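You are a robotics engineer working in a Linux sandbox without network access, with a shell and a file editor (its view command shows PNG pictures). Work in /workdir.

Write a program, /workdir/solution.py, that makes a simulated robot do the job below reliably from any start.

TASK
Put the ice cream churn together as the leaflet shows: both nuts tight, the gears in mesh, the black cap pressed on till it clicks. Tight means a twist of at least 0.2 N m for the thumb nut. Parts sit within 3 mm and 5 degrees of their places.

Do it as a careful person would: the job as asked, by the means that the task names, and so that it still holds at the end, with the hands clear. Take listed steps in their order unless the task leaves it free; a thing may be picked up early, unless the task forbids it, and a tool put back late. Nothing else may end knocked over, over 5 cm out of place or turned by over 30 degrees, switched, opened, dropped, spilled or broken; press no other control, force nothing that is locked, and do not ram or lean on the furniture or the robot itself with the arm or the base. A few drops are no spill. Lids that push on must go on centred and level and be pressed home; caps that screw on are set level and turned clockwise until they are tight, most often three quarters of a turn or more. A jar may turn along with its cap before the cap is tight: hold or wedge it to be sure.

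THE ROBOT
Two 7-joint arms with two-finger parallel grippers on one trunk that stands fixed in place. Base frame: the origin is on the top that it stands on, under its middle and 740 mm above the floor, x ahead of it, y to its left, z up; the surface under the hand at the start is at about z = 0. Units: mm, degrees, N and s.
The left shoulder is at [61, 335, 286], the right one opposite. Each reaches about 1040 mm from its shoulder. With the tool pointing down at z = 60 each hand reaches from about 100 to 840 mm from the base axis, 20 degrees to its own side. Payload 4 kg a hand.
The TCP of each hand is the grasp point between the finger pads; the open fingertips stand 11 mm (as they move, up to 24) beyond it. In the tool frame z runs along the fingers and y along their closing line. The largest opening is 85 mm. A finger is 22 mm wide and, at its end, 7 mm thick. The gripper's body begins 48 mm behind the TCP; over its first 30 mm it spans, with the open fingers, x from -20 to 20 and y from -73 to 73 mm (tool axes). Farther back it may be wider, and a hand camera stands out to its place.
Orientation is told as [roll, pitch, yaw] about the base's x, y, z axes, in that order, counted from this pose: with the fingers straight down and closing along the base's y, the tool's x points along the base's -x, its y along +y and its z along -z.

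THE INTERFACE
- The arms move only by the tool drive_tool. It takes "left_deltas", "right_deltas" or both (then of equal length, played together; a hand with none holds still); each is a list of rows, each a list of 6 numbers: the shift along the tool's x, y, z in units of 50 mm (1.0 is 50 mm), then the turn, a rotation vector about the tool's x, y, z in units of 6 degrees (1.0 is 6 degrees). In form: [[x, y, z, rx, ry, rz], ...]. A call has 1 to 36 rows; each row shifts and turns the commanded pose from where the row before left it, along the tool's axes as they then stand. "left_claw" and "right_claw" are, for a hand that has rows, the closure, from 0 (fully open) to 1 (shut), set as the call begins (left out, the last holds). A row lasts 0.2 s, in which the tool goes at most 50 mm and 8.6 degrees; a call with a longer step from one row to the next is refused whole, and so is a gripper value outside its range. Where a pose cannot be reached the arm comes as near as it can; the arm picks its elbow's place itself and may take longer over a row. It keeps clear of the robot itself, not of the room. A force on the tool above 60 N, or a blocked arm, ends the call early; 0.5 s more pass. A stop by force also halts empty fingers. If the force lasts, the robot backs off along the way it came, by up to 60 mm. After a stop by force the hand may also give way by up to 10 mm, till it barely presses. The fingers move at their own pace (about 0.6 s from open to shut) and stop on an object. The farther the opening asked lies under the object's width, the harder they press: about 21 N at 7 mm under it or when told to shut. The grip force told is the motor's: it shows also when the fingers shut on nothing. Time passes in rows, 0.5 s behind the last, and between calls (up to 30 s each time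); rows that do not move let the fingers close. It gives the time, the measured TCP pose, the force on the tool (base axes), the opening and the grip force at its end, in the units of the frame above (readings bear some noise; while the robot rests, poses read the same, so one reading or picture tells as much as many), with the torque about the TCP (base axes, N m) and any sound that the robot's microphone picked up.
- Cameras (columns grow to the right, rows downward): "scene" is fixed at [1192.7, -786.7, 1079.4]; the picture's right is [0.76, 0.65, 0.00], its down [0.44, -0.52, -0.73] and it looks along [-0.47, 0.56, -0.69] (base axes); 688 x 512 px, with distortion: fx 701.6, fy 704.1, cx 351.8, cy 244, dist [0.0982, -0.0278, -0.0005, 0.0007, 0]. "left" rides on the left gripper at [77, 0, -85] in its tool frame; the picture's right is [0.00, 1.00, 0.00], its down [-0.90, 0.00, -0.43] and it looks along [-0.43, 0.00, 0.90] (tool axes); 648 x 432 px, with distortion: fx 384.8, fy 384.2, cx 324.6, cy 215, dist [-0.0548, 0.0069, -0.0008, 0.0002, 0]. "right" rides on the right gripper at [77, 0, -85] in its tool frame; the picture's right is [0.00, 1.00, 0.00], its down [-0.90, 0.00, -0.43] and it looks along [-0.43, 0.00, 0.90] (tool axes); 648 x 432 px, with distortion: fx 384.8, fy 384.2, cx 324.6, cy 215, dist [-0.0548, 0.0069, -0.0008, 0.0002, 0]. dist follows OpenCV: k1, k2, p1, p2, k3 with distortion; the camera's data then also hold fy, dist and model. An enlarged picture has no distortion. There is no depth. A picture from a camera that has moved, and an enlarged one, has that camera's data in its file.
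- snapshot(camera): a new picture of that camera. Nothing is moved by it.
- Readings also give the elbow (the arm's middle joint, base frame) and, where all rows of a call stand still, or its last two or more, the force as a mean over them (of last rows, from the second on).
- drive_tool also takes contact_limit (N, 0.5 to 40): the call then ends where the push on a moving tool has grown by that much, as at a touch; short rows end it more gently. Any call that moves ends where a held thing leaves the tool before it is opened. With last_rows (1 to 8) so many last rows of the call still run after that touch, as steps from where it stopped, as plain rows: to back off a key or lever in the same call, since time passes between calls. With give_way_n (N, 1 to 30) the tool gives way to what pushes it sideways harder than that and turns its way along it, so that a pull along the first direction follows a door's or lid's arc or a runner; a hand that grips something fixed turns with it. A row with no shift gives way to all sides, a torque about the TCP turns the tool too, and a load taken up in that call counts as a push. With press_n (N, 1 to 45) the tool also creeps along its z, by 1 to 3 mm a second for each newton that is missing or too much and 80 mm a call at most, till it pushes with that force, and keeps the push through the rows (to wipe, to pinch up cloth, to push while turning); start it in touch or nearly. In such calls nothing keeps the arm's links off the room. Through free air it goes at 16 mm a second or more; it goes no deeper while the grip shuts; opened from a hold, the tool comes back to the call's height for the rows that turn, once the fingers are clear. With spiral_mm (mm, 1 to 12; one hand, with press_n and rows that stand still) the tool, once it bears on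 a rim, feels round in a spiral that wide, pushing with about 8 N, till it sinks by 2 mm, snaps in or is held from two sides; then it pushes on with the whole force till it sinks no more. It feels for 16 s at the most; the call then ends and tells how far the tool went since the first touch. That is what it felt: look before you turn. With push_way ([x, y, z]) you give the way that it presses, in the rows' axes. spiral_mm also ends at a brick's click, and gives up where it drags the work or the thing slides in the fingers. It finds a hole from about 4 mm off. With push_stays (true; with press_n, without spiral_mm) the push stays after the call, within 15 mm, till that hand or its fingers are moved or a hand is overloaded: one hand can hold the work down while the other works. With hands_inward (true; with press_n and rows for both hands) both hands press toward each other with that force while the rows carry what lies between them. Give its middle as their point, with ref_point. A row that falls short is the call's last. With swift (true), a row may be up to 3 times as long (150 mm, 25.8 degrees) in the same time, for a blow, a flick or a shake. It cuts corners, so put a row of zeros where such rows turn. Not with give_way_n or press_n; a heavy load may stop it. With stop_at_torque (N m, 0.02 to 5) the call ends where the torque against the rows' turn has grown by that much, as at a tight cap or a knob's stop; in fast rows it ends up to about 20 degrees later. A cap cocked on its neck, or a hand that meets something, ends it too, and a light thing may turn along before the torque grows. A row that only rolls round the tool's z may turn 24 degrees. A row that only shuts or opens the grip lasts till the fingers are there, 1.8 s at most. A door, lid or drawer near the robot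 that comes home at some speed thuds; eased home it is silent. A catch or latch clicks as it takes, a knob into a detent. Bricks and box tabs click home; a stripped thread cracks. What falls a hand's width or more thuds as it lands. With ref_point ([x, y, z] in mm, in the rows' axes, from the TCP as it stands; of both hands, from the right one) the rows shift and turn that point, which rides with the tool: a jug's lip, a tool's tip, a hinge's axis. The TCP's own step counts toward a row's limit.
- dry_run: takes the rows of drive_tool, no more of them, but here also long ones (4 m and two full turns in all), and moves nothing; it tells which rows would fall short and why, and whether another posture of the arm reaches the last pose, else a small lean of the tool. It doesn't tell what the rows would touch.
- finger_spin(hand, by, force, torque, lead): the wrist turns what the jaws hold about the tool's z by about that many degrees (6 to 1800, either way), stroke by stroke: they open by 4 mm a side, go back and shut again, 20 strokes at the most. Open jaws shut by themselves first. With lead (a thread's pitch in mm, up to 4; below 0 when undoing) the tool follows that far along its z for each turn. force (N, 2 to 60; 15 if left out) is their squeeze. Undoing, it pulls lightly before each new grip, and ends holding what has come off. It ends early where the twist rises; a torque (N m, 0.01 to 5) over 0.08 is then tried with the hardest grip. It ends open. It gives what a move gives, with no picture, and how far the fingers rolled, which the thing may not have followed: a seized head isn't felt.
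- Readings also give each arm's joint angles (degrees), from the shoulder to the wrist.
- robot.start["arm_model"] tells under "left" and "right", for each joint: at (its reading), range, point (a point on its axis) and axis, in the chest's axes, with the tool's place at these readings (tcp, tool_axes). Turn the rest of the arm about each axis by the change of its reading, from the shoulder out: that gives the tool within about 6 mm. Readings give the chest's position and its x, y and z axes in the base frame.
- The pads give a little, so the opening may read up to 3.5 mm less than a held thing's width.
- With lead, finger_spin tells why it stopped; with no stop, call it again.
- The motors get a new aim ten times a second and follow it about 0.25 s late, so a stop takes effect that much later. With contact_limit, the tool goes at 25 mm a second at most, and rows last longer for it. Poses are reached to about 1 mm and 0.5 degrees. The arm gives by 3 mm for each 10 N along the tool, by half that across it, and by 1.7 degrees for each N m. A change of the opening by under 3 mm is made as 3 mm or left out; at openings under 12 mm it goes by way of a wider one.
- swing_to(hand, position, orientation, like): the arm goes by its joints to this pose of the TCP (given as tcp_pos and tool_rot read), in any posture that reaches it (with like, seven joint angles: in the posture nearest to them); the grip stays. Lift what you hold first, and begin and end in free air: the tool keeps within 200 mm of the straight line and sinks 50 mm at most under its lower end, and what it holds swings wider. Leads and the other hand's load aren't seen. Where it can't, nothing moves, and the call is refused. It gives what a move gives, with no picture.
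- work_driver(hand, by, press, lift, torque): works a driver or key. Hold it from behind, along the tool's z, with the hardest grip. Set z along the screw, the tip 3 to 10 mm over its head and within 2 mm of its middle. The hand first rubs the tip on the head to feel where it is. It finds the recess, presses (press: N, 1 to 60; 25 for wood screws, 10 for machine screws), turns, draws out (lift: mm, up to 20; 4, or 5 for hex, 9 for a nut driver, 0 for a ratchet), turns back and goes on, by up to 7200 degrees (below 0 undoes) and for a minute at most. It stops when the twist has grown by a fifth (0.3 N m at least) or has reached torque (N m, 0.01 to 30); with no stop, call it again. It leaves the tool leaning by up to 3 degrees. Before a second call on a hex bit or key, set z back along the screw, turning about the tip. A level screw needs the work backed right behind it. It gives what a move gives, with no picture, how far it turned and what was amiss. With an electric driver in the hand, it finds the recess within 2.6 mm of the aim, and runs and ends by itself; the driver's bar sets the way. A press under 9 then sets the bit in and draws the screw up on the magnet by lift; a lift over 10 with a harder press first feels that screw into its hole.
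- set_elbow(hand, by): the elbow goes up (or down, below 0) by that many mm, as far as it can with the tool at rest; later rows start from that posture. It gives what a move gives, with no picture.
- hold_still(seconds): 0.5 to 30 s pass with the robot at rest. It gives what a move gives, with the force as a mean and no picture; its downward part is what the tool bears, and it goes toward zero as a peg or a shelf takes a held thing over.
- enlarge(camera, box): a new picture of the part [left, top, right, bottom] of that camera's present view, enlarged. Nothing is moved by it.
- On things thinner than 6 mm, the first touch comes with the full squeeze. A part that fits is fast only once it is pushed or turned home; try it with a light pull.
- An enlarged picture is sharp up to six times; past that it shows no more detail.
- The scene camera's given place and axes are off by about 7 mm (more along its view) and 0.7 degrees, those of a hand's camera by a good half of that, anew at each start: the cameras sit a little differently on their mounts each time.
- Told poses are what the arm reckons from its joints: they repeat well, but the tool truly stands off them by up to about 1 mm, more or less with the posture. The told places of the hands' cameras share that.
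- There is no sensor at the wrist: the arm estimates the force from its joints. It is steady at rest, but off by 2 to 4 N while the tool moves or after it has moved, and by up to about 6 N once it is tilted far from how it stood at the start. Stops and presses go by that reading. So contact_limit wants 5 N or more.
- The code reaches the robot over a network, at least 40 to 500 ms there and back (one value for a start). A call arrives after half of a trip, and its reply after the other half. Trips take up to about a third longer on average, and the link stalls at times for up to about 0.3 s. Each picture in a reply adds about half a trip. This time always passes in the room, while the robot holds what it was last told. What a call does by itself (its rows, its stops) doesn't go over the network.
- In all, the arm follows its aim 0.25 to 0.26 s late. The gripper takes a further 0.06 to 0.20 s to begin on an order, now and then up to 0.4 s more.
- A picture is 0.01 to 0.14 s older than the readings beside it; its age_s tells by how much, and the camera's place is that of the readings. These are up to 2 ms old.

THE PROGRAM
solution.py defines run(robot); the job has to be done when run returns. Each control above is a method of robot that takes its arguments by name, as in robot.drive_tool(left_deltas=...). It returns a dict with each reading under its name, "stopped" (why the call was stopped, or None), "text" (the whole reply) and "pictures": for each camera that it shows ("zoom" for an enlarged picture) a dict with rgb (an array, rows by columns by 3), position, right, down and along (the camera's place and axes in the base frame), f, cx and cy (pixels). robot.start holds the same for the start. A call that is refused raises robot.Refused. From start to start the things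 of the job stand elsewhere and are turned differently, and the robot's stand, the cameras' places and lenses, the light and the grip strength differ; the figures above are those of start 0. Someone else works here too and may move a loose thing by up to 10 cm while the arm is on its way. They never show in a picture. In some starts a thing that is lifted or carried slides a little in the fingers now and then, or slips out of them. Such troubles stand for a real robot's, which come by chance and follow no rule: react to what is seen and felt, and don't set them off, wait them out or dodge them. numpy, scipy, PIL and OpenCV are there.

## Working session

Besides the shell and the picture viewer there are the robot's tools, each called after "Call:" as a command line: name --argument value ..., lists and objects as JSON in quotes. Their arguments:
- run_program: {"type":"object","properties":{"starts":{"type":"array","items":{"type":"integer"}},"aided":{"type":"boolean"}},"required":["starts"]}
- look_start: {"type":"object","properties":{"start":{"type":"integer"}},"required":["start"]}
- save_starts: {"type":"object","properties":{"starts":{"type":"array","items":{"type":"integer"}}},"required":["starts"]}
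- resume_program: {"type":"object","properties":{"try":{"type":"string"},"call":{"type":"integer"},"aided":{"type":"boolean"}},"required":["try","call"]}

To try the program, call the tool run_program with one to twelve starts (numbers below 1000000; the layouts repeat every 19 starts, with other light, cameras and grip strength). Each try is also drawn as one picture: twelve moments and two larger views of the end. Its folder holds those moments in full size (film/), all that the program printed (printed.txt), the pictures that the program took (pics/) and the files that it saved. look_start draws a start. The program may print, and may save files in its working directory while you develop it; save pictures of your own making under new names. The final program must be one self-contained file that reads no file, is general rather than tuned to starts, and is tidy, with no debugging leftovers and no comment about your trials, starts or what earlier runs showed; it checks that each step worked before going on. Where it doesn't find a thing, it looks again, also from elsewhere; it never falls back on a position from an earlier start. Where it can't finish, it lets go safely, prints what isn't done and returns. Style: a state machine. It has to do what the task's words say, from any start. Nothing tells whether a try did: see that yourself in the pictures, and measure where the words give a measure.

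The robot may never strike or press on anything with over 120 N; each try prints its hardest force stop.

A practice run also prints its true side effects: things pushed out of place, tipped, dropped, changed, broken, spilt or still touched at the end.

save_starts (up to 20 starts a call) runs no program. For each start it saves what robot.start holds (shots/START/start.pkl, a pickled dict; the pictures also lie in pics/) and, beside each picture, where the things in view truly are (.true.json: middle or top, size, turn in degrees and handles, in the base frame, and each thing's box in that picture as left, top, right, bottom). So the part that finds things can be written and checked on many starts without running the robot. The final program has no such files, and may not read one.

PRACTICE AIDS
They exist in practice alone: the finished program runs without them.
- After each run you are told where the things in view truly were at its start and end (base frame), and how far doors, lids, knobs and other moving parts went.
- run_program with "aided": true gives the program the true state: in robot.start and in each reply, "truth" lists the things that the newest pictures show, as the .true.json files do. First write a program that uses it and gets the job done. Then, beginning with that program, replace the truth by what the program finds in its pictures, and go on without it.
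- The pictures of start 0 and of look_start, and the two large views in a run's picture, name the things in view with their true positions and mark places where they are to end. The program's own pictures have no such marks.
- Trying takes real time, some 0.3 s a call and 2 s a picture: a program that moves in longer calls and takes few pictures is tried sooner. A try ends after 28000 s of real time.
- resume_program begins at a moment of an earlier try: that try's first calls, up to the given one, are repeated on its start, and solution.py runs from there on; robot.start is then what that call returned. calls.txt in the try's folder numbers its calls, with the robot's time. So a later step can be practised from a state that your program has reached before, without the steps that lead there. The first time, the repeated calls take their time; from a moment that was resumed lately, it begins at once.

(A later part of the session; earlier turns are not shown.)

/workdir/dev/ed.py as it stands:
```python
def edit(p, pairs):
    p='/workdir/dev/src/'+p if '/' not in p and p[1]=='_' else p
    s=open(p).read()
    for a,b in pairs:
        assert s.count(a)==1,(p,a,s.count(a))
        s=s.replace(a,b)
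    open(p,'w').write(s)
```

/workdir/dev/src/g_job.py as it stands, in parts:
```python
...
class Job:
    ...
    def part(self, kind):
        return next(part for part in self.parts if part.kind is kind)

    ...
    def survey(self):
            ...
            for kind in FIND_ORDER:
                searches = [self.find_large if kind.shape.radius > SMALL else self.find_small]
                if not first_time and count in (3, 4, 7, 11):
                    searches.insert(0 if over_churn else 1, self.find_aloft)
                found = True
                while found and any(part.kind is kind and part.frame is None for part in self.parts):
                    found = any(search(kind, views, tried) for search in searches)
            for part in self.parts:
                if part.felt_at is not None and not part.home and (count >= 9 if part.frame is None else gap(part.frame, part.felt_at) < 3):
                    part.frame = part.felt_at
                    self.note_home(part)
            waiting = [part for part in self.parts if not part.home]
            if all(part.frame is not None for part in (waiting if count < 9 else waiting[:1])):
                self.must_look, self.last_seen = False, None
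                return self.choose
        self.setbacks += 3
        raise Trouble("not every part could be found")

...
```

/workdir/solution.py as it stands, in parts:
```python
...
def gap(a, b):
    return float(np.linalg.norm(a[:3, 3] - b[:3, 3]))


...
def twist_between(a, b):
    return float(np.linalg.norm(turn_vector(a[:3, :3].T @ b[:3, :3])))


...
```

```bash
cd /workdir/dev; sed -n 95,330p src/b_parts.py; cat src/d_finder.py
```

```text
        shape.box((46.2, -2.9, 10), (76.7, 2.9, 84.5), frame=upright((0, 0, 0), yaw))
    for side in (1, -1):
        shape.box((78.9, -11.8, 60), (98, 11.8, 149.8), frame=upright((0, 0, 0), 90 - 90 * side))
        shape.lathe([(0, 149.8), (3, 149.8), (3, 166.8), (2, 168), (0, 168)], 16, (side * STUD_X, 0))
    return shape.done()


def board_shape():
    """The board under the pail, with the bridge's rests and the paddle's holder, in the pail's frame."""
    shape = Shape(4.0).box((*(BOARD_MIDDLE - BOARD_HALF), -BOARD_TOP), (*(BOARD_MIDDLE + BOARD_HALF), 0))
    for y in (-75, 15):
        shape.box((133, y - 5, 0), (177, y + 5, 10), drawn=False)
    shape.lathe([(0, 0), (9, 0), (9, 22), (0, 22)], 16, PADDLE_HOLDER).done()
    rim = np.any(np.abs(shape.cloud[:, :2] - BOARD_MIDDLE) > BOARD_HALF - 0.1, axis=1)
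    shape.cloud = shape.cloud[(shape.cloud[:, 2] > 1) | rim]
    return shape


def stand_shape():
    """The parts of the robot that stand still: its trunk and the bases of its arms."""
    shape = Shape(6.0)
    for x, y, radius, height in ((-10, 0, 55, 400), (60, 332, 48, 290), (60, -332, 48, 290)):
        shape.lathe([(0, 0), (radius, 0), (radius, height), (0, height)], 12, (x, y))
    return shape.done()


def leaflet_shape():
    shape = Shape(6.0).box((-210, 0, 0), (210, 2, 304), frame=LEAFLET_FACE)
    for x in (-130, 130):
        shape.prism([(-90, 2), (90, 2), (30, 208)], x - 1, x + 1, frame=pose((0, 0, 0), turn(Z, 90) @ turn(X, 90)), drawn=False)
    return shape.box((-210, -94, 0), (210, 96, 2)).done()


def canister_shape():
    return Shape(2.0).lathe([(0, 0), (42, 0), (42, 115), (38.8, 115), (38.8, 5), (11.2, 5), (11.2, 16.5),
                             (7.4, 16.5), (4.3, 13), (4.3, 5), (0, 5)]).done()


def block_shape():
    """A freezer block; its origin lies under the knob and its x axis points away from the canister."""
    outer = [74.8 * heading(angle)[:2] for angle in np.linspace(-41.3, 41.3, 13)]
    inner = [49.1 * heading(angle)[:2] for angle in np.linspace(39.1, -39.1, 13)]
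    shape = Shape(2.0).prism(np.array(outer + inner) - (62, 0), 0, 83, strip=True)
    return shape.lathe([(0, 83), (8.8, 83), (8.8, 103), (7.2, 105), (0, 105)], 24).done()


def paddle_shape():
    shape = Shape(1.2).lathe([(0, 0), (2.5, 0), (4, 2), (4, 144.8), (0, 144.8)], 16)
    shape.prism(circle(2.8 * 2 ** 0.5, 4, 45), 144.8, PADDLE_LENGTH)
    for yaw in (0, 180):
        shape.box((30.5, -2.3, 25), (36.5, 2.3, 95), frame=upright((0, 0, 0), yaw))
        for z in (25, 54.5, 84):
            shape.box((4, -2.3, z), (30.5, 2.3, z + 11), frame=upright((0, 0, 0), yaw))
    return shape.done()


def lid_shape():
    shape = Shape(1.5).lathe([(0, 0), (36, 0), (38, 7), (44, 7), (44, 11), (13, 11), (13, 27), (0, 27)])
    return shape.hole(circle(4.65, 24), 27).done()


def bridge_shape():
    shape = Shape(1.5).box((-102, -14, 0), (102, 14, 10)).box((-13, 14, 0), (13, 56, 10))
    for x, radius in ((-STUD_X, 3.55), (0, 4.8), (STUD_X, 3.55)):
        shape.hole(circle(radius, 20, 0, (x, 0)), 10).hole(circle(radius, 20, 0, (x, 0)), 0, -1)
    return shape.lathe([(0, 10), (4, 10), (4, 28.2), (2.3, 30), (0, 30)], 20, (0, PIN_Y)).done()


def nut_shape():
    shape = Shape(0.8).prism(circle(13, 12), 5, 15, crease=40).hole(circle(3.3, 12), 15)
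    return shape.lathe([(0, 0), (7, 0), (7, 5), (0, 5)], 24).hole(circle(4.4, 24), 0, -1).done()


def gear_shape():
    shape = Shape(0.8).prism(toothed(12, [(9.2, 1.53), (12, 1.23), (14, 0.53)]), 0, 9)
    shape.lathe([(0, 9), (8, 9), (8, 20.5), (7.5, 21), (0, 21)], 24, crease=50)
    return shape.hole(circle(3 * 2 ** 0.5, 4, 45), 21).hole(circle(3 * 2 ** 0.5, 4, 45), 0, -1).done()


def crank_shape():
    shape = Shape(1.5).prism(toothed(30, [(27.3, 1.56), (30, 1.29), (32, 0.55)]), 0, 9)
    shape.hole(circle(4.2, 24), 9).hole(circle(4.2, 24), 0, -1)
    return shape.lathe([(0, 9), (6, 9), (6, 36.8), (4, 40), (0, 40)], 20, (20, 0)).done()


def cap_shape():
    shape = Shape(0.6).lathe([(0, 0), (7.5, 0), (7.5, 14), (4, 17), (0, 17)], 32)
    return shape.hole(circle(4.2, 24), 0, -1).done()


class Pinch:
    """A stretch of a part, from z = low to high, that is this wide along each of the closing yaws.
    The pads have to cover so much of it, and the tool may lean so far from the part's axis."""

    def __init__(self, width, low, high, yaws, centre=(0, 0), radius=0.0, cost=0.0, cover=3.5, slant=180):
        self.width, self.low, self.high, self.cost, self.cover, self.slant = width, low, high, cost, cover, slant
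        self.frames = np.array([upright((*centre, 0), yaw - 90) @ upright((0, radius, (low + high) / 2), flip)
                                for yaw in yaws for flip in ((0, 180) if radius else (0,))])

    def grips(self):
        """The tool's poses in the part's frame, and for each: width, slant from the part's axis,
        how far the pads sit to the side, and a cost that grows as the pads cover less of the stretch."""
        length = self.high - self.low
        stretch, tools, notes = np.linspace(-length, length, 25) / 2, [], []
        for slant in range(max(-self.slant, -165), self.slant + 1, 15):
            rotation = turn(Y, slant) @ DOWN
            for reach, side in itertools.product((-2, 0, 2, 4, 6, 9, 12), (-8, -5, -2.5, 0, 2.5, 5, 8)):
                depth, across = reach - stretch * rotation[2, 2], np.abs(stretch * rotation[2, 0] - side)
                cover = np.count_nonzero((depth > 0.4) & (across < 10.6) & (across - depth < 8.3)) / 25 * length
                if cover >= self.cover:
                    cost = 4 * max(1 - cover / min(length, 16), 0) + 0.12 * abs(side) + 0.15 * max(4 - reach, 0)
                    tools.append(pose(rotation @ (side, 0, reach - fingertip(self.width)), rotation))
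                    notes.append((self.width, abs(slant), abs(side), self.cost + cost))
        return (self.frames[:, None] @ np.array(tools)).reshape(-1, 4, 4), np.tile(notes, (len(self.frames), 1))


def lies(tilts, spins=(0,), step=20):
    """Rotations that tip a part's axis by each tilt toward every side, for each spin about that axis."""
    rotations = []
    for tilt in tilts:
        sides = max(round(360 * np.sin(np.radians(tilt)) / step), 1)
        rotations += [turn(heading(side), tilt) @ turn(Z, spin) for side in np.arange(sides) * 360 / sides for spin in spins]
    return rotations


def spins_of(angles):
    return [upright((0, 0, 0), angle) for angle in angles]


def fallen(spins, tilts=(90, 70, 50, 30)):
    """Rotations that lay a part on its side or lean it on something, with each spin about its axis, pointing every way."""
    return [turn(Z, yaw) @ turn(X, tilt) @ turn(Z, spin) for tilt in tilts for yaw in range(0, 360, 15) for spin in spins]


def end_for_end(length):
    return pose((0, 0, length), turn(X, 180))


# The patch by which a part is first made out in a picture.
Spot = collections.namedtuple("Spot", "tint height radius")


class Kind:
    """What a part is, how it may lie and be held, and where it goes. Heights count from the pail's foot."""

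    def __init__(self, name, shape, spot=None, usual=(), unusual=(), pinches=(), seat=0, entry=0, slant=30, rests=(0,),
                 push=8.0, wiggle=0.0, slack=2.0, play=lies((0,)), plain=0.42, twins=(), body=0, fallen_spot=None, mouth=None,
                 spins=(0,)):
        self.name, self.shape, self.pinches = name, shape, pinches
        self.spot, self.fallen_spot = spot, fallen_spot or spot
        self.usual, self.unusual = usual, unusual  # the ways in which it may lie
        self.spins = spins  # turns about its axis after which it looks different
        self.seat, self.entry = seat, entry  # its foot when home, and when it first meets what takes it
        self.slant = slant  # how far the tool may lean from its axis while it is put in
        self.rests = rests  # tilts at which it may be set down to be taken anew
        self.push, self.wiggle = push, wiggle  # the force that seats it, and a turn to try where it catches
        self.slack = slack  # how far over its seat it may rest before it is pressed or screwed home
        self.hover = entry - seat + 15  # how far over its seat it is carried
        self.play = play  # turns about its foot that it may have taken on its seat
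        self.plain = plain  # the share of its edges that a picture must bear out there
        self.twins = twins  # poses, in its own frame, in which it looks nearly the same
        self.body = body  # of a tall part, the length that looks alike from both ends
        self.mouth = mouth  # a dark opening: its frame, with z pointing inward, and its inner and outer radius

    def has_toppled(self, frame):
        return self.body > 0 and tilt_of(frame) > 40

    def twins_of(self, frame):
        return [frame @ twin for twin in [*self.twins, *[end_for_end(self.body)] * self.has_toppled(frame)]]

    def grips(self):
        tools, notes = zip(*(pinch.grips() for pinch in self.pinches))
        return np.concatenate(tools), *np.concatenate(notes).T

    def can_pinch(self, grip, width):
        """Whether the fingers of this grip meet nothing else of the part."""
        points, margin = transform(inverse(grip), self.shape.cloud), 2.0 if self.shape.radius > SMALL and width < 80 else 0.4
        return all(gripper_gap(points + (0, 0, back), min(width + extra, 85), 3) > least
                   for extra, back, least in ((3, 0, 0.4), (9, 0, margin), (9, 15, margin)))


ROUND = range(0, 360, 15)
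ANY_TILT = range(0, 181, 20)
CANISTER = Kind("canister", canister_shape(), Spot("dark", 105, 24), lies((0, 12), step=10), fallen((0,)),
                [Pinch(5, 91, 115, range(0, 360, 20), radius=39.6, cover=12, slant=30),
                 *(Pinch(84, low, low + 30, ROUND, cost=7.0, cover=12, slant=90) for low in (45, 82))], seat=10, entry=105,
                body=115, fallen_spot=Spot("grey", 42, 45), mouth=(end_for_end(115), 38.8, 42))
BLOCK = Kind("freezer block", block_shape(), Spot("blue", 55, 22), lies((0,), ROUND), fallen((0, 90, 180, 270)),
             [Pinch(17.6, 84, 103, (90, 270), (-4, 0), cover=12, slant=30), Pinch(17.6, 84, 103, ROUND, cost=3.0, cover=12)],
             seat=10, entry=125, slant=45, wiggle=1.5, plain=0.36, body=83, fallen_spot=Spot("blue", 22, 36),
             spins=range(0, 360, 24))
PADDLE = Kind("paddle", paddle_shape(), Spot("cream", 65, 20), lies((0,), range(0, 180, 15)),
              fallen((0,)) + fallen((60, 90, 120), (100, 75)),
              [Pinch(5.6, 145, 165, (0, 180)), Pinch(5.6, 145, 165, (90, 270), cost=2.5),
               Pinch(8, 122, 144, range(0, 360, 30), cost=3.0)], seat=15, entry=125, slant=60, rests=(),
              play=lies((0, 1.5, 3), step=2), plain=0.3, body=120, fallen_spot=Spot("edges", 8, 35),
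              spins=range(0, 180, 30))
LID = Kind("lid", lid_shape(), Spot("white", 10, 35), lies((0, 12), step=10), lies((150, 180)),
           [Pinch(26, 11, 27, ROUND)], seat=118, entry=180, push=15.0, slack=4.0)
BRIDGE = Kind("bridge", bridge_shape(), Spot("red", 15, 28), lies((0,), range(0, 360, 6)), fallen((90, 180, 270), (90,)),
              [Pinch(70, 0, 10, (90, 270), (0, 21)), *(Pinch(28, 0, 10, (90, 270), (x, 0), cost=1.5) for x in (-30, 30))],
              seat=150, entry=180, play=lies((0,), (0, -4, 4)), spins=range(0, 360, 15))
NUT = Kind("thumb nut", nut_shape(), Spot("brass", 9, 11), lies(ANY_TILT), (),
           [Pinch(25.1, 5, 15, range(15, 360, 30))], seat=160, entry=168, slant=0, rests=(0, 90, 100), slack=7.0,
           play=lies((0,), (0, 10, 20)), twins=spins_of((10, 20)))
GEAR = Kind("small gear", gear_shape(), Spot("brass", 9, 11), lies(ANY_TILT, (0, 15)), (),
            [Pinch(16, 9, 21, ROUND), Pinch(27.3, 0, 9, range(15, 360, 30), cost=1.0)],
            seat=160, entry=180, slant=15, rests=(0, 15, 30, 115), wiggle=6.0, twins=spins_of((30, 60)))
CRANK = Kind("crank gear", crank_shape(), Spot("grey", 6, 26), lies((0, 16), range(0, 360, 20)),
             lies((140,), range(0, 360, 30)),
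             [Pinch(63.8, 0, 9, range(6, 360, 12)), Pinch(12, 17, 37, ROUND, (20, 0), cost=1.5)],
             seat=160, entry=180, slant=15, wiggle=2.0, twins=spins_of(range(12, 360, 12)), spins=range(0, 360, 30))
CAP = Kind("black cap", cap_shape(), Spot("black", 8, 7), lies((0, 20, 45, 70, 90, 110, 135, 160, 180)), (),
           [Pinch(15, 0, 14, ROUND)], seat=170, entry=180, slant=0, rests=(0, 90), push=25.0, slack=8.5,
           twins=[end_for_end(14), end_for_end(17)], mouth=(np.eye(4), 4.2, 7.5))
LEAFLET_ORDER = [CANISTER, BLOCK, BLOCK, BLOCK, BLOCK, PADDLE, LID, BRIDGE, NUT, NUT, GEAR, CRANK, CAP]
PAIL = Kind("pail", pail_shape(), Spot("green", 65, 70), lies((0,), range(0, 180, 8)), twins=spins_of((-8, -4, 4, 8)))
BOARD = Kind("board", board_shape())
STAND = Kind("stand", stand_shape())
LEAFLET = Kind("leaflet", leaflet_shape())


class Thing:
    """One thing in the room; its frame is None while its place is unknown."""

    def __init__(self, kind, frame=None):
        self.kind, self.shape, self.frame = kind, kind.shape, frame
        self.home = False
        self.felt_at = None  # the seat on which it was felt to go home, till it is taken again

    def middle(self):
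        return transform(self.frame, self.shape.middle)


# ---------------------------------------------------------------- finding things in pictures

TABLE_MIDDLE, TABLE_HALF = np.array([550.0, 0.0]), np.array([450.0, 690.0])


def off_board(board, points, margin=0):
    """How far points lie beyond the board's edge and a margin round it, seen from above."""
    beyond = np.abs(transform(inverse(board), points)[..., :2] - BOARD_MIDDLE) - BOARD_HALF - margin
    return np.linalg.norm(np.maximum(beyond, 0), axis=-1)


def spot_scores(spot, views, places):
    """How well the views agree on such a spot at each of the places."""
    tint, height, radius = spot
    evidence, weight = np.zeros(len(places)), np.zeros(len(places))
    for view in views:
        size = (int(1.7 * radius * view.focal / (1.1 * view.eye[2] - height)) // 2 * 2 + 1,) * 2
        free, pixels = view.unblocked().astype(np.float32), view.project(places)
        seen = view.inside(pixels)
        columns, rows = pixels[seen].round().astype(int).T
        tinted = free * view.tint(tint)
        around = cv2.blur(tinted, (4 * size[0] + 1,) * 2) / (cv2.blur(free, (4 * size[0] + 1,) * 2) + 0.1)
        evidence[seen] += (cv2.blur(tinted, size) * (1 - around))[rows, columns]
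        weight[seen] += cv2.blur(free, size)[rows, columns]
    return evidence / (weight + 0.5)


def seeds(spot, views, board, count):
    """Places on the table where the views show such a spot, the likeliest first."""
    pitch = max(spot.radius / 3, 3.0)
    places = grid((TABLE_HALF[0], pitch), (TABLE_HALF[1], pitch), (0, 1)) + (*TABLE_MIDDLE, spot.height + BOARD_TOP)
    scores = spot_scores(spot, views, places)
    if board is not None:
        scores *= 0.4 + 0.6 * np.exp(-(off_board(board, places) / 90) ** 2)
    return peaks(places[scores > 0.08], scores[scores > 0.08], count, 2 * spot.radius)


def seeds_aloft(kind, views, middle, count):
    """Places at any height round the churn's middle where the views show a kind's colour, the likeliest first."""
    spot = Spot(kind.spot.tint, middle[2], max(kind.spot.radius, 0.45 * kind.shape.radius))
    places = middle + ball(115, max(spot.radius / 6, 3.5))
    scores = spot_scores(spot, views, places)
    return peaks(places[scores > 0.2], scores[scores > 0.2], count, 1.5 * spot.radius)


def best_views(views, place, radius, count=3):
    """The views that show the most of a level patch round a place."""
    patch = place + grid((radius, radius / 2), (radius, radius / 2), (0, 1)) * 0.8
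    shares = [np.mean(view.inside(view.project(patch)) & ~view.blocked(patch)) / np.linalg.norm(view.eye - place)
              for view in views]
    return [views[index] for index in np.argsort(shares)[::-1][:count] if shares[index] > 0.3 * max(shares)]


def darkness(frame, inner, outer, view):
    """How much darker an opening looks than the rim round it, if it faces the camera."""
    if angle_between(-frame[:3, 2], view.eye - frame[:3, 3]) > 70:
        return 0.0
    bore, rim = (view.brightness(transform(frame, np.pad(np.vstack([circle(r, 40) for r in radii]), ((0, 0), (0, 1)))))
                 for radii in (np.linspace(0, inner, 5)[1:4], np.linspace(inner, outer, 6)[2:5]))
    return float(np.clip(0.8 - bore / (rim + 1), -0.4, 0.4))


class Sighting:
    """A kind at a pose, and how well the views bear it out."""

    def __init__(self, kind, frame, views, tolerance=0.25):
        self.kind, self.frame = kind, frame
        self.match, self.length = agreement(kind.shape, frame, views, tolerance)
        self.merit = self.length * (1 - 0.6 * (1 - self.match) / max(self.match, 0.05))
        if kind.mouth:
            place, inner, outer = kind.mouth
            self.merit += 10.7 * outer * sum(darkness(frame @ place, inner, outer, view) for view in views)


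def likeliest(sightings):
    return max(sightings, key=lambda sighting: sighting.merit)


def reach_for(shape, place, views):
    """The coarsest miss, in mm, from which a fit still finds its way."""
    return max(min(shape.radius / 14, 5.0), 2 * np.median([np.linalg.norm(place - view.eye) / view.focal for view in views]))


def recognise(kind, place, views, spread, lies, levels=None, board=None):
    """The best sighting of a kind that lies in one of the given ways within spread of a place: at any height,
    or on one of the levels or, if a board is given, on the table beside that."""
    shape = kind.shape
    views = best_views(views, place, shape.radius) or views[:1]
    reach = reach_for(shape, place, views)
    sideways = grid((spread, reach), (spread, reach), (0, 1))
    beside = [] if board is None else [sideways[off_board(board, place + sideways, -2) > 0]]
    offsets = ball(spread, reach) if levels is None else np.vstack(beside + [sideways + level * Z for level in levels])
    guesses = []
    for rotation in lies:
        frame = pose(place - rotation @ shape.middle, rotation)
        if levels is not None:
            frame[2, 3] = -(shape.vertices @ rotation[2]).min()
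        scores, length = scan(shape, frame, views, offsets, reach)
        guesses.append((scores.max() * length ** 0.3, shifted(frame, offsets[scores.argmax()])))
    sightings = []
    for _, frame in sorted(guesses, key=lambda guess: -guess[0])[:3 + len(lies) // 25]:
        frame = fit(shape, frame, views, reach * np.array([1.3, 1, 0.7, 0.5, 0.3]), (10, 10, 4), (8, 8, 10))
        sightings.append(Sighting(kind, frame, views))
    best = likeliest(sightings)
    twins = [fit(shape, twin, views, reach * np.array([1, 0.5, 0.3]), (3, 3, 3), (5, 5, 5)) for twin in kind.twins_of(best.frame)]
    return likeliest([best, *(Sighting(kind, frame, views) for frame in twins)])


def track(kind, frame, views, shift, swivel, spread=0.0, spins=(0,)):
    """A thing's pose anew, near the one known. shift and swivel tell how far the fit may stray;
    it also starts from the best place within spread, for each of the spins."""
    reach = reach_for(kind.shape, transform(frame, kind.shape.middle), views)
    starts = [frame]
    offsets = grid((spread, reach / 2), (spread, reach / 2), (0, 1))
    for start in (spun(frame, spin) for spin in spins if spread):
        starts.append(shifted(start, offsets[scan(kind.shape, start, views, offsets, reach)[0].argmax()]))
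    reaches = np.geomspace(min(reach * 1.3, 3.0), 0.4, 5)
    return likeliest(Sighting(kind, fit(kind.shape, start, views, reaches, shift, swivel), views, 0.35) for start in starts)


def track_held(kind, hold, view):
    """The pose of a part in the fingers. It can slide along the pads, pivot between them and roll if it is round."""
    shape, axes, pinched = kind.shape, view.tool[:3, :3], transform(view.tool, (0, 0, 12))

    def turned(pivot, roll):
        frame = view.tool @ hold
        return pose(pinched, turn(axes[:, 1], pivot) @ turn(frame[:3, 2], roll)) @ shifted(frame, -pinched)

    def settled(frame):
        frame = fit(shape, frame, [view], (2, 1.5, 1, 0.7, 0.5, 0.4), (1.5, 0.5, 0.7), (0.7, 2, 3), axes=axes)
        return Sighting(kind, frame, [view], 0.35)

    def best_of(frames):
        best = likeliest(settled(frame) for frame in frames)
        return likeliest([best, settled(best.frame)])

    rolls = (0, -4, 4, -8, 8, -14, 14, -20, 20) if kind in (BLOCK, CRANK) else (0,)
    best = best_of(turned(0, roll) for roll in rolls)
    if best.match > 0.52:
        return best
    offsets, guesses = grid((9, 1), (1, 1), (9, 1.5)) @ axes.T, []
    for pivot, roll in itertools.product(range(-92, 93, 4) if kind.body else range(-40, 41, 4), rolls[:1] + rolls[3:]):
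        frame = turned(pivot, roll)
        if (transform(frame, shape.middle) - pinched) @ axes[:, 2] > -15:
            scores, length = scan(shape, frame, [view], offsets, 1.2)
            guesses.append((scores.max() * length ** 0.5, shifted(frame, offsets[scores.argmax()])))
    slid = best_of(frame for _, frame in sorted(guesses, key=lambda guess: -guess[0])[:8])
    return slid if slid.match > best.match + 0.05 and slid.length > max(0.6 * best.length, shape.radius) else best


def find_lean(socket, views):
    """The paddle with its foot in the socket, whichever way it leans and is turned."""
    frames = [pose(socket, rotation) for rotation in lies((0, 1.3, 2.6, 3.9), range(0, 180, 5), 1.3)]
    frames.sort(key=lambda frame: -scan(PADDLE.shape, frame, views, np.zeros((1, 3)), 1.5)[0][0])
    return likeliest(track(PADDLE, frame, views, (1, 1, 1), (1, 1, 3)) for frame in frames[:10])


def is_gone(thing, view):
    """Whether a wide view plainly shows that a thing is no longer where it was."""
    outline = view.silhouette(thing.shape, thing.frame)
    visible = outline & view.unblocked()
    if not view.inside(view.project(thing.middle()), 25) or visible.sum() < 0.6 * outline.sum():
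        return False
    if thing.shape.radius < SMALL:
        return view.tint("dark" if thing.kind is CAP else thing.kind.spot.tint)[visible].mean() < 0.1 and (
            agreement(thing.shape, thing.frame, [view], 1.5)[0] < 0.4)
    return track(thing.kind, thing.frame, [view], (2, 2, 1), (1, 1, 2), 7).match < 0.3


def find_board(pail, views):
    """The pail looks the same from both sides; the board's edges tell which way round its frame is."""
    return max((pail, spun(pail, 180)), key=lambda frame: agreement(BOARD.shape, frame, views, 2.0)[0])


def find_leaflet(board, views):
    """The leaflet stands behind the board. It is sought where its face covers paper and no wood; its edges decide."""
    face = transform(LEAFLET_FACE, grid((205, 20.5), (0, 1), (145, 29)) + (0, 0, 152))
    offsets = (grid((240, 8), (100, 8), (0, 1)) + (0, 290, -BOARD_TOP)) @ board[:3, :3].T + board[:3, 3]
    worths = [(view.tint("paper") * ~view.silhouette(BOARD.shape, board) - 2 * view.tint("wood")) * view.unblocked() for view in views]
    guesses = []
    for yaw in yaw_of(board) + np.arange(-24, 25, 4):
        places = offsets[:, None] + face @ turn(Z, yaw).T
        scores = np.zeros(len(offsets))
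        for view, worth in zip(views, worths):
            pixels = view.project(places)
            columns, rows = np.moveaxis(np.clip(pixels, 0, view.size - 1).astype(int), -1, 0)
            scores += (worth[rows, columns] * view.inside(pixels)).sum(1)
        guesses.append((scores.max(), upright(offsets[scores.argmax()], yaw)))
    frames = [frame for _, frame in sorted(guesses, key=lambda guess: -guess[0])[:4]]
    for steps, reaches in ((grid((16, 16), (0, 1), (0, 1)), (12, 8, 4, 2)), (grid((9, 9), (9, 9), (0, 1)), (5, 3, 2))):
        fits = [fit(LEAFLET.shape, frame @ pose(step), views, reaches, (10, 10, 0.1), (0.1, 0.1, 3))
                for frame, step in itertools.product(frames, steps)]
        best = likeliest(Sighting(LEAFLET, frame, views, 1.5) for frame in fits)
        frames = [best.frame]
    return best
```

```bash
cd /workdir; python3 -m pyflakes solution.py 2>&1 | head; awk 'length>135{c++} END{print c+0, "long lines"}' solution.py; awk '{if(length>m)m=length} END{print m}' solution.py; sed -n 1,30p solution.py; grep -n -i -E "truth|aided|open\(|pickle|json|imwrite|trial|debug|TODO|\bstart [0-9]|earlier" solution.py; grep -n "print(" solution.py; python3 - <<'E'
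import ast,collections,re
src=open('/workdir/solution.py').read()
t=ast.parse(src)
names=collections.Counter(re.findall(r'[A-Za-z_]\w*',src))
for n in ast.walk(t):
    if isinstance(n,(ast.FunctionDef,ast.ClassDef)) and names[n.name]<2: print('unused',n.name)
    if isinstance(n,ast.Name) and isinstance(n.ctx,ast.Store) and names[n.id]<2: print('unused var',n.id,n.lineno)
E
timeout 100 python3 -c "
import time;t=time.time()
import solution;print('import',time.time()-t)"; ls /workdir
```

```text
python3.13: No module named pyflakes
2 long lines
140
"""Assembles the ice cream churn as its leaflet shows. Units: mm, degrees, N."""
import collections
import contextlib
import functools
import itertools
import math

import cv2
import numpy as np
from scipy.spatial import cKDTree
from scipy.spatial.transform import Rotation

# ---------------------------------------------------------------- geometry

X, Y, Z = np.eye(3)


def unit(v):
    v = np.asarray(v, float)
    return v / max(np.linalg.norm(v), 1e-12)


def turn(axis, degrees):
    return cv2.Rodrigues(unit(axis) * np.radians(degrees))[0]


def turn_vector(rotation):
    """The rotation vector of a rotation matrix, in degrees."""
    return Rotation.from_matrix(rotation).as_rotvec(degrees=True)

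1625:                print(f"{state.__name__}: {trouble}")
1635:        print("Not done: " + ", ".join(undone) if undone else "The churn is put together.")
import 2.6026406288146973
__pycache__
dev
dev.json
pics
runs
shots
solution.py
start0
```

```bash
cd /workdir/dev; awk 'length>135{print FILENAME":"FNR": "$0}' src/*.py; python3 - <<'E'
from ed import edit
edit('g_job.py',[("""                if part.felt_at is not None and not part.home and (count >= 9 if part.frame is None else gap(part.frame, part.felt_at) < 3):
                    part.frame = part.felt_at
""","""                if part.felt_at is None or part.home:
                    continue
                if count >= 9 if part.frame is None else gap(part.frame, part.felt_at) < 3:
                    part.frame = part.felt_at
""")])
E
./build.sh; rm -f ../dev.json; awk 'length>135{print FILENAME":"FNR": "$0}' src/*.py; cd ..; timeout 100 python3 -c "import solution"; cp solution.py dev/final_029.py
```

```text
src/e_hand.py:110:             if any("out of reach" in key for key in self.reply) and gap(self.told, chunk[-1]) + twist_between(self.told, chunk[-1]) > 5:
src/g_job.py:353:                 if part.felt_at is not None and not part.home and (count >= 9 if part.frame is None else gap(part.frame, part.felt_at) < 3):
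src/e_hand.py:110:             if any("out of reach" in key for key in self.reply) and gap(self.told, chunk[-1]) + twist_between(self.told, chunk[-1]) > 5:
```

```bash
cd /workdir/dev; sed -n 98,118p src/e_hand.py
```

```text
        """Goes through the poses, one a row. Returns why it was stopped, if it was."""
        if opening is not None:
            options[f"{self.side}_claw"] = float(np.clip(1 - opening / FULL_OPENING, 0, 1))
        for first in range(0, len(poses), 36):
            chunk = poses[first:first + 36]
            steps = [inverse(a) @ b for a, b in zip([self.tool, *chunk], chunk)]
            rows = [np.concatenate([step[:3, 3] / 50, turn_vector(step[:3, :3]) / 6]).tolist() for step in steps]
            stopped = self.call("drive_tool", **{f"{self.side}_deltas": rows}, **options)["stopped"]
            if self.load and (self.width < 0.6 or "left the tool" in str(stopped)):
                raise Slipped(f"the {self.load.kind.name} slipped out of the fingers")
            if stopped:
                return stopped
            if any("out of reach" in key for key in self.reply) and gap(self.told, chunk[-1]) + twist_between(self.told, chunk[-1]) > 5:
                self.shunned.append(poses[-1])
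                raise Blocked(f"the {self.side} arm can't reach")
            if gap(self.told, chunk[-1]) < 3 and twist_between(self.told, chunk[-1]) < 1.5 and "press_n" not in options:
                self.tool = chunk[-1]
        return None

    def follow(self, path, pace=40.0, opening=None, **options):
        """Follows straight lines through the poses, easing in and out, at no more than pace mm a row."""
```

```bash
cd /workdir/dev; python3 - <<'E'
from ed import edit
edit('e_hand.py',[("""            if any("out of reach" in key for key in self.reply) and gap(self.told, chunk[-1]) + twist_between(self.told, chunk[-1]) > 5:
""","""            miss, twist = gap(self.told, chunk[-1]), twist_between(self.told, chunk[-1])
            if any("out of reach" in key for key in self.reply) and miss + twist > 5:
"""),("""            if gap(self.told, chunk[-1]) < 3 and twist_between(self.told, chunk[-1]) < 1.5 and "press_n" not in options:
""","""            if miss < 3 and twist < 1.5 and "press_n" not in options:
""")])
E
./build.sh; cd ..; timeout 100 python3 -c "import solution"; cp solution.py dev/final_029.py; diff dev/final_023.py solution.py | grep -c '^[<>]'; tail -4 solution.py
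```

```text
114


def run(robot):
    Job(robot).run()
```

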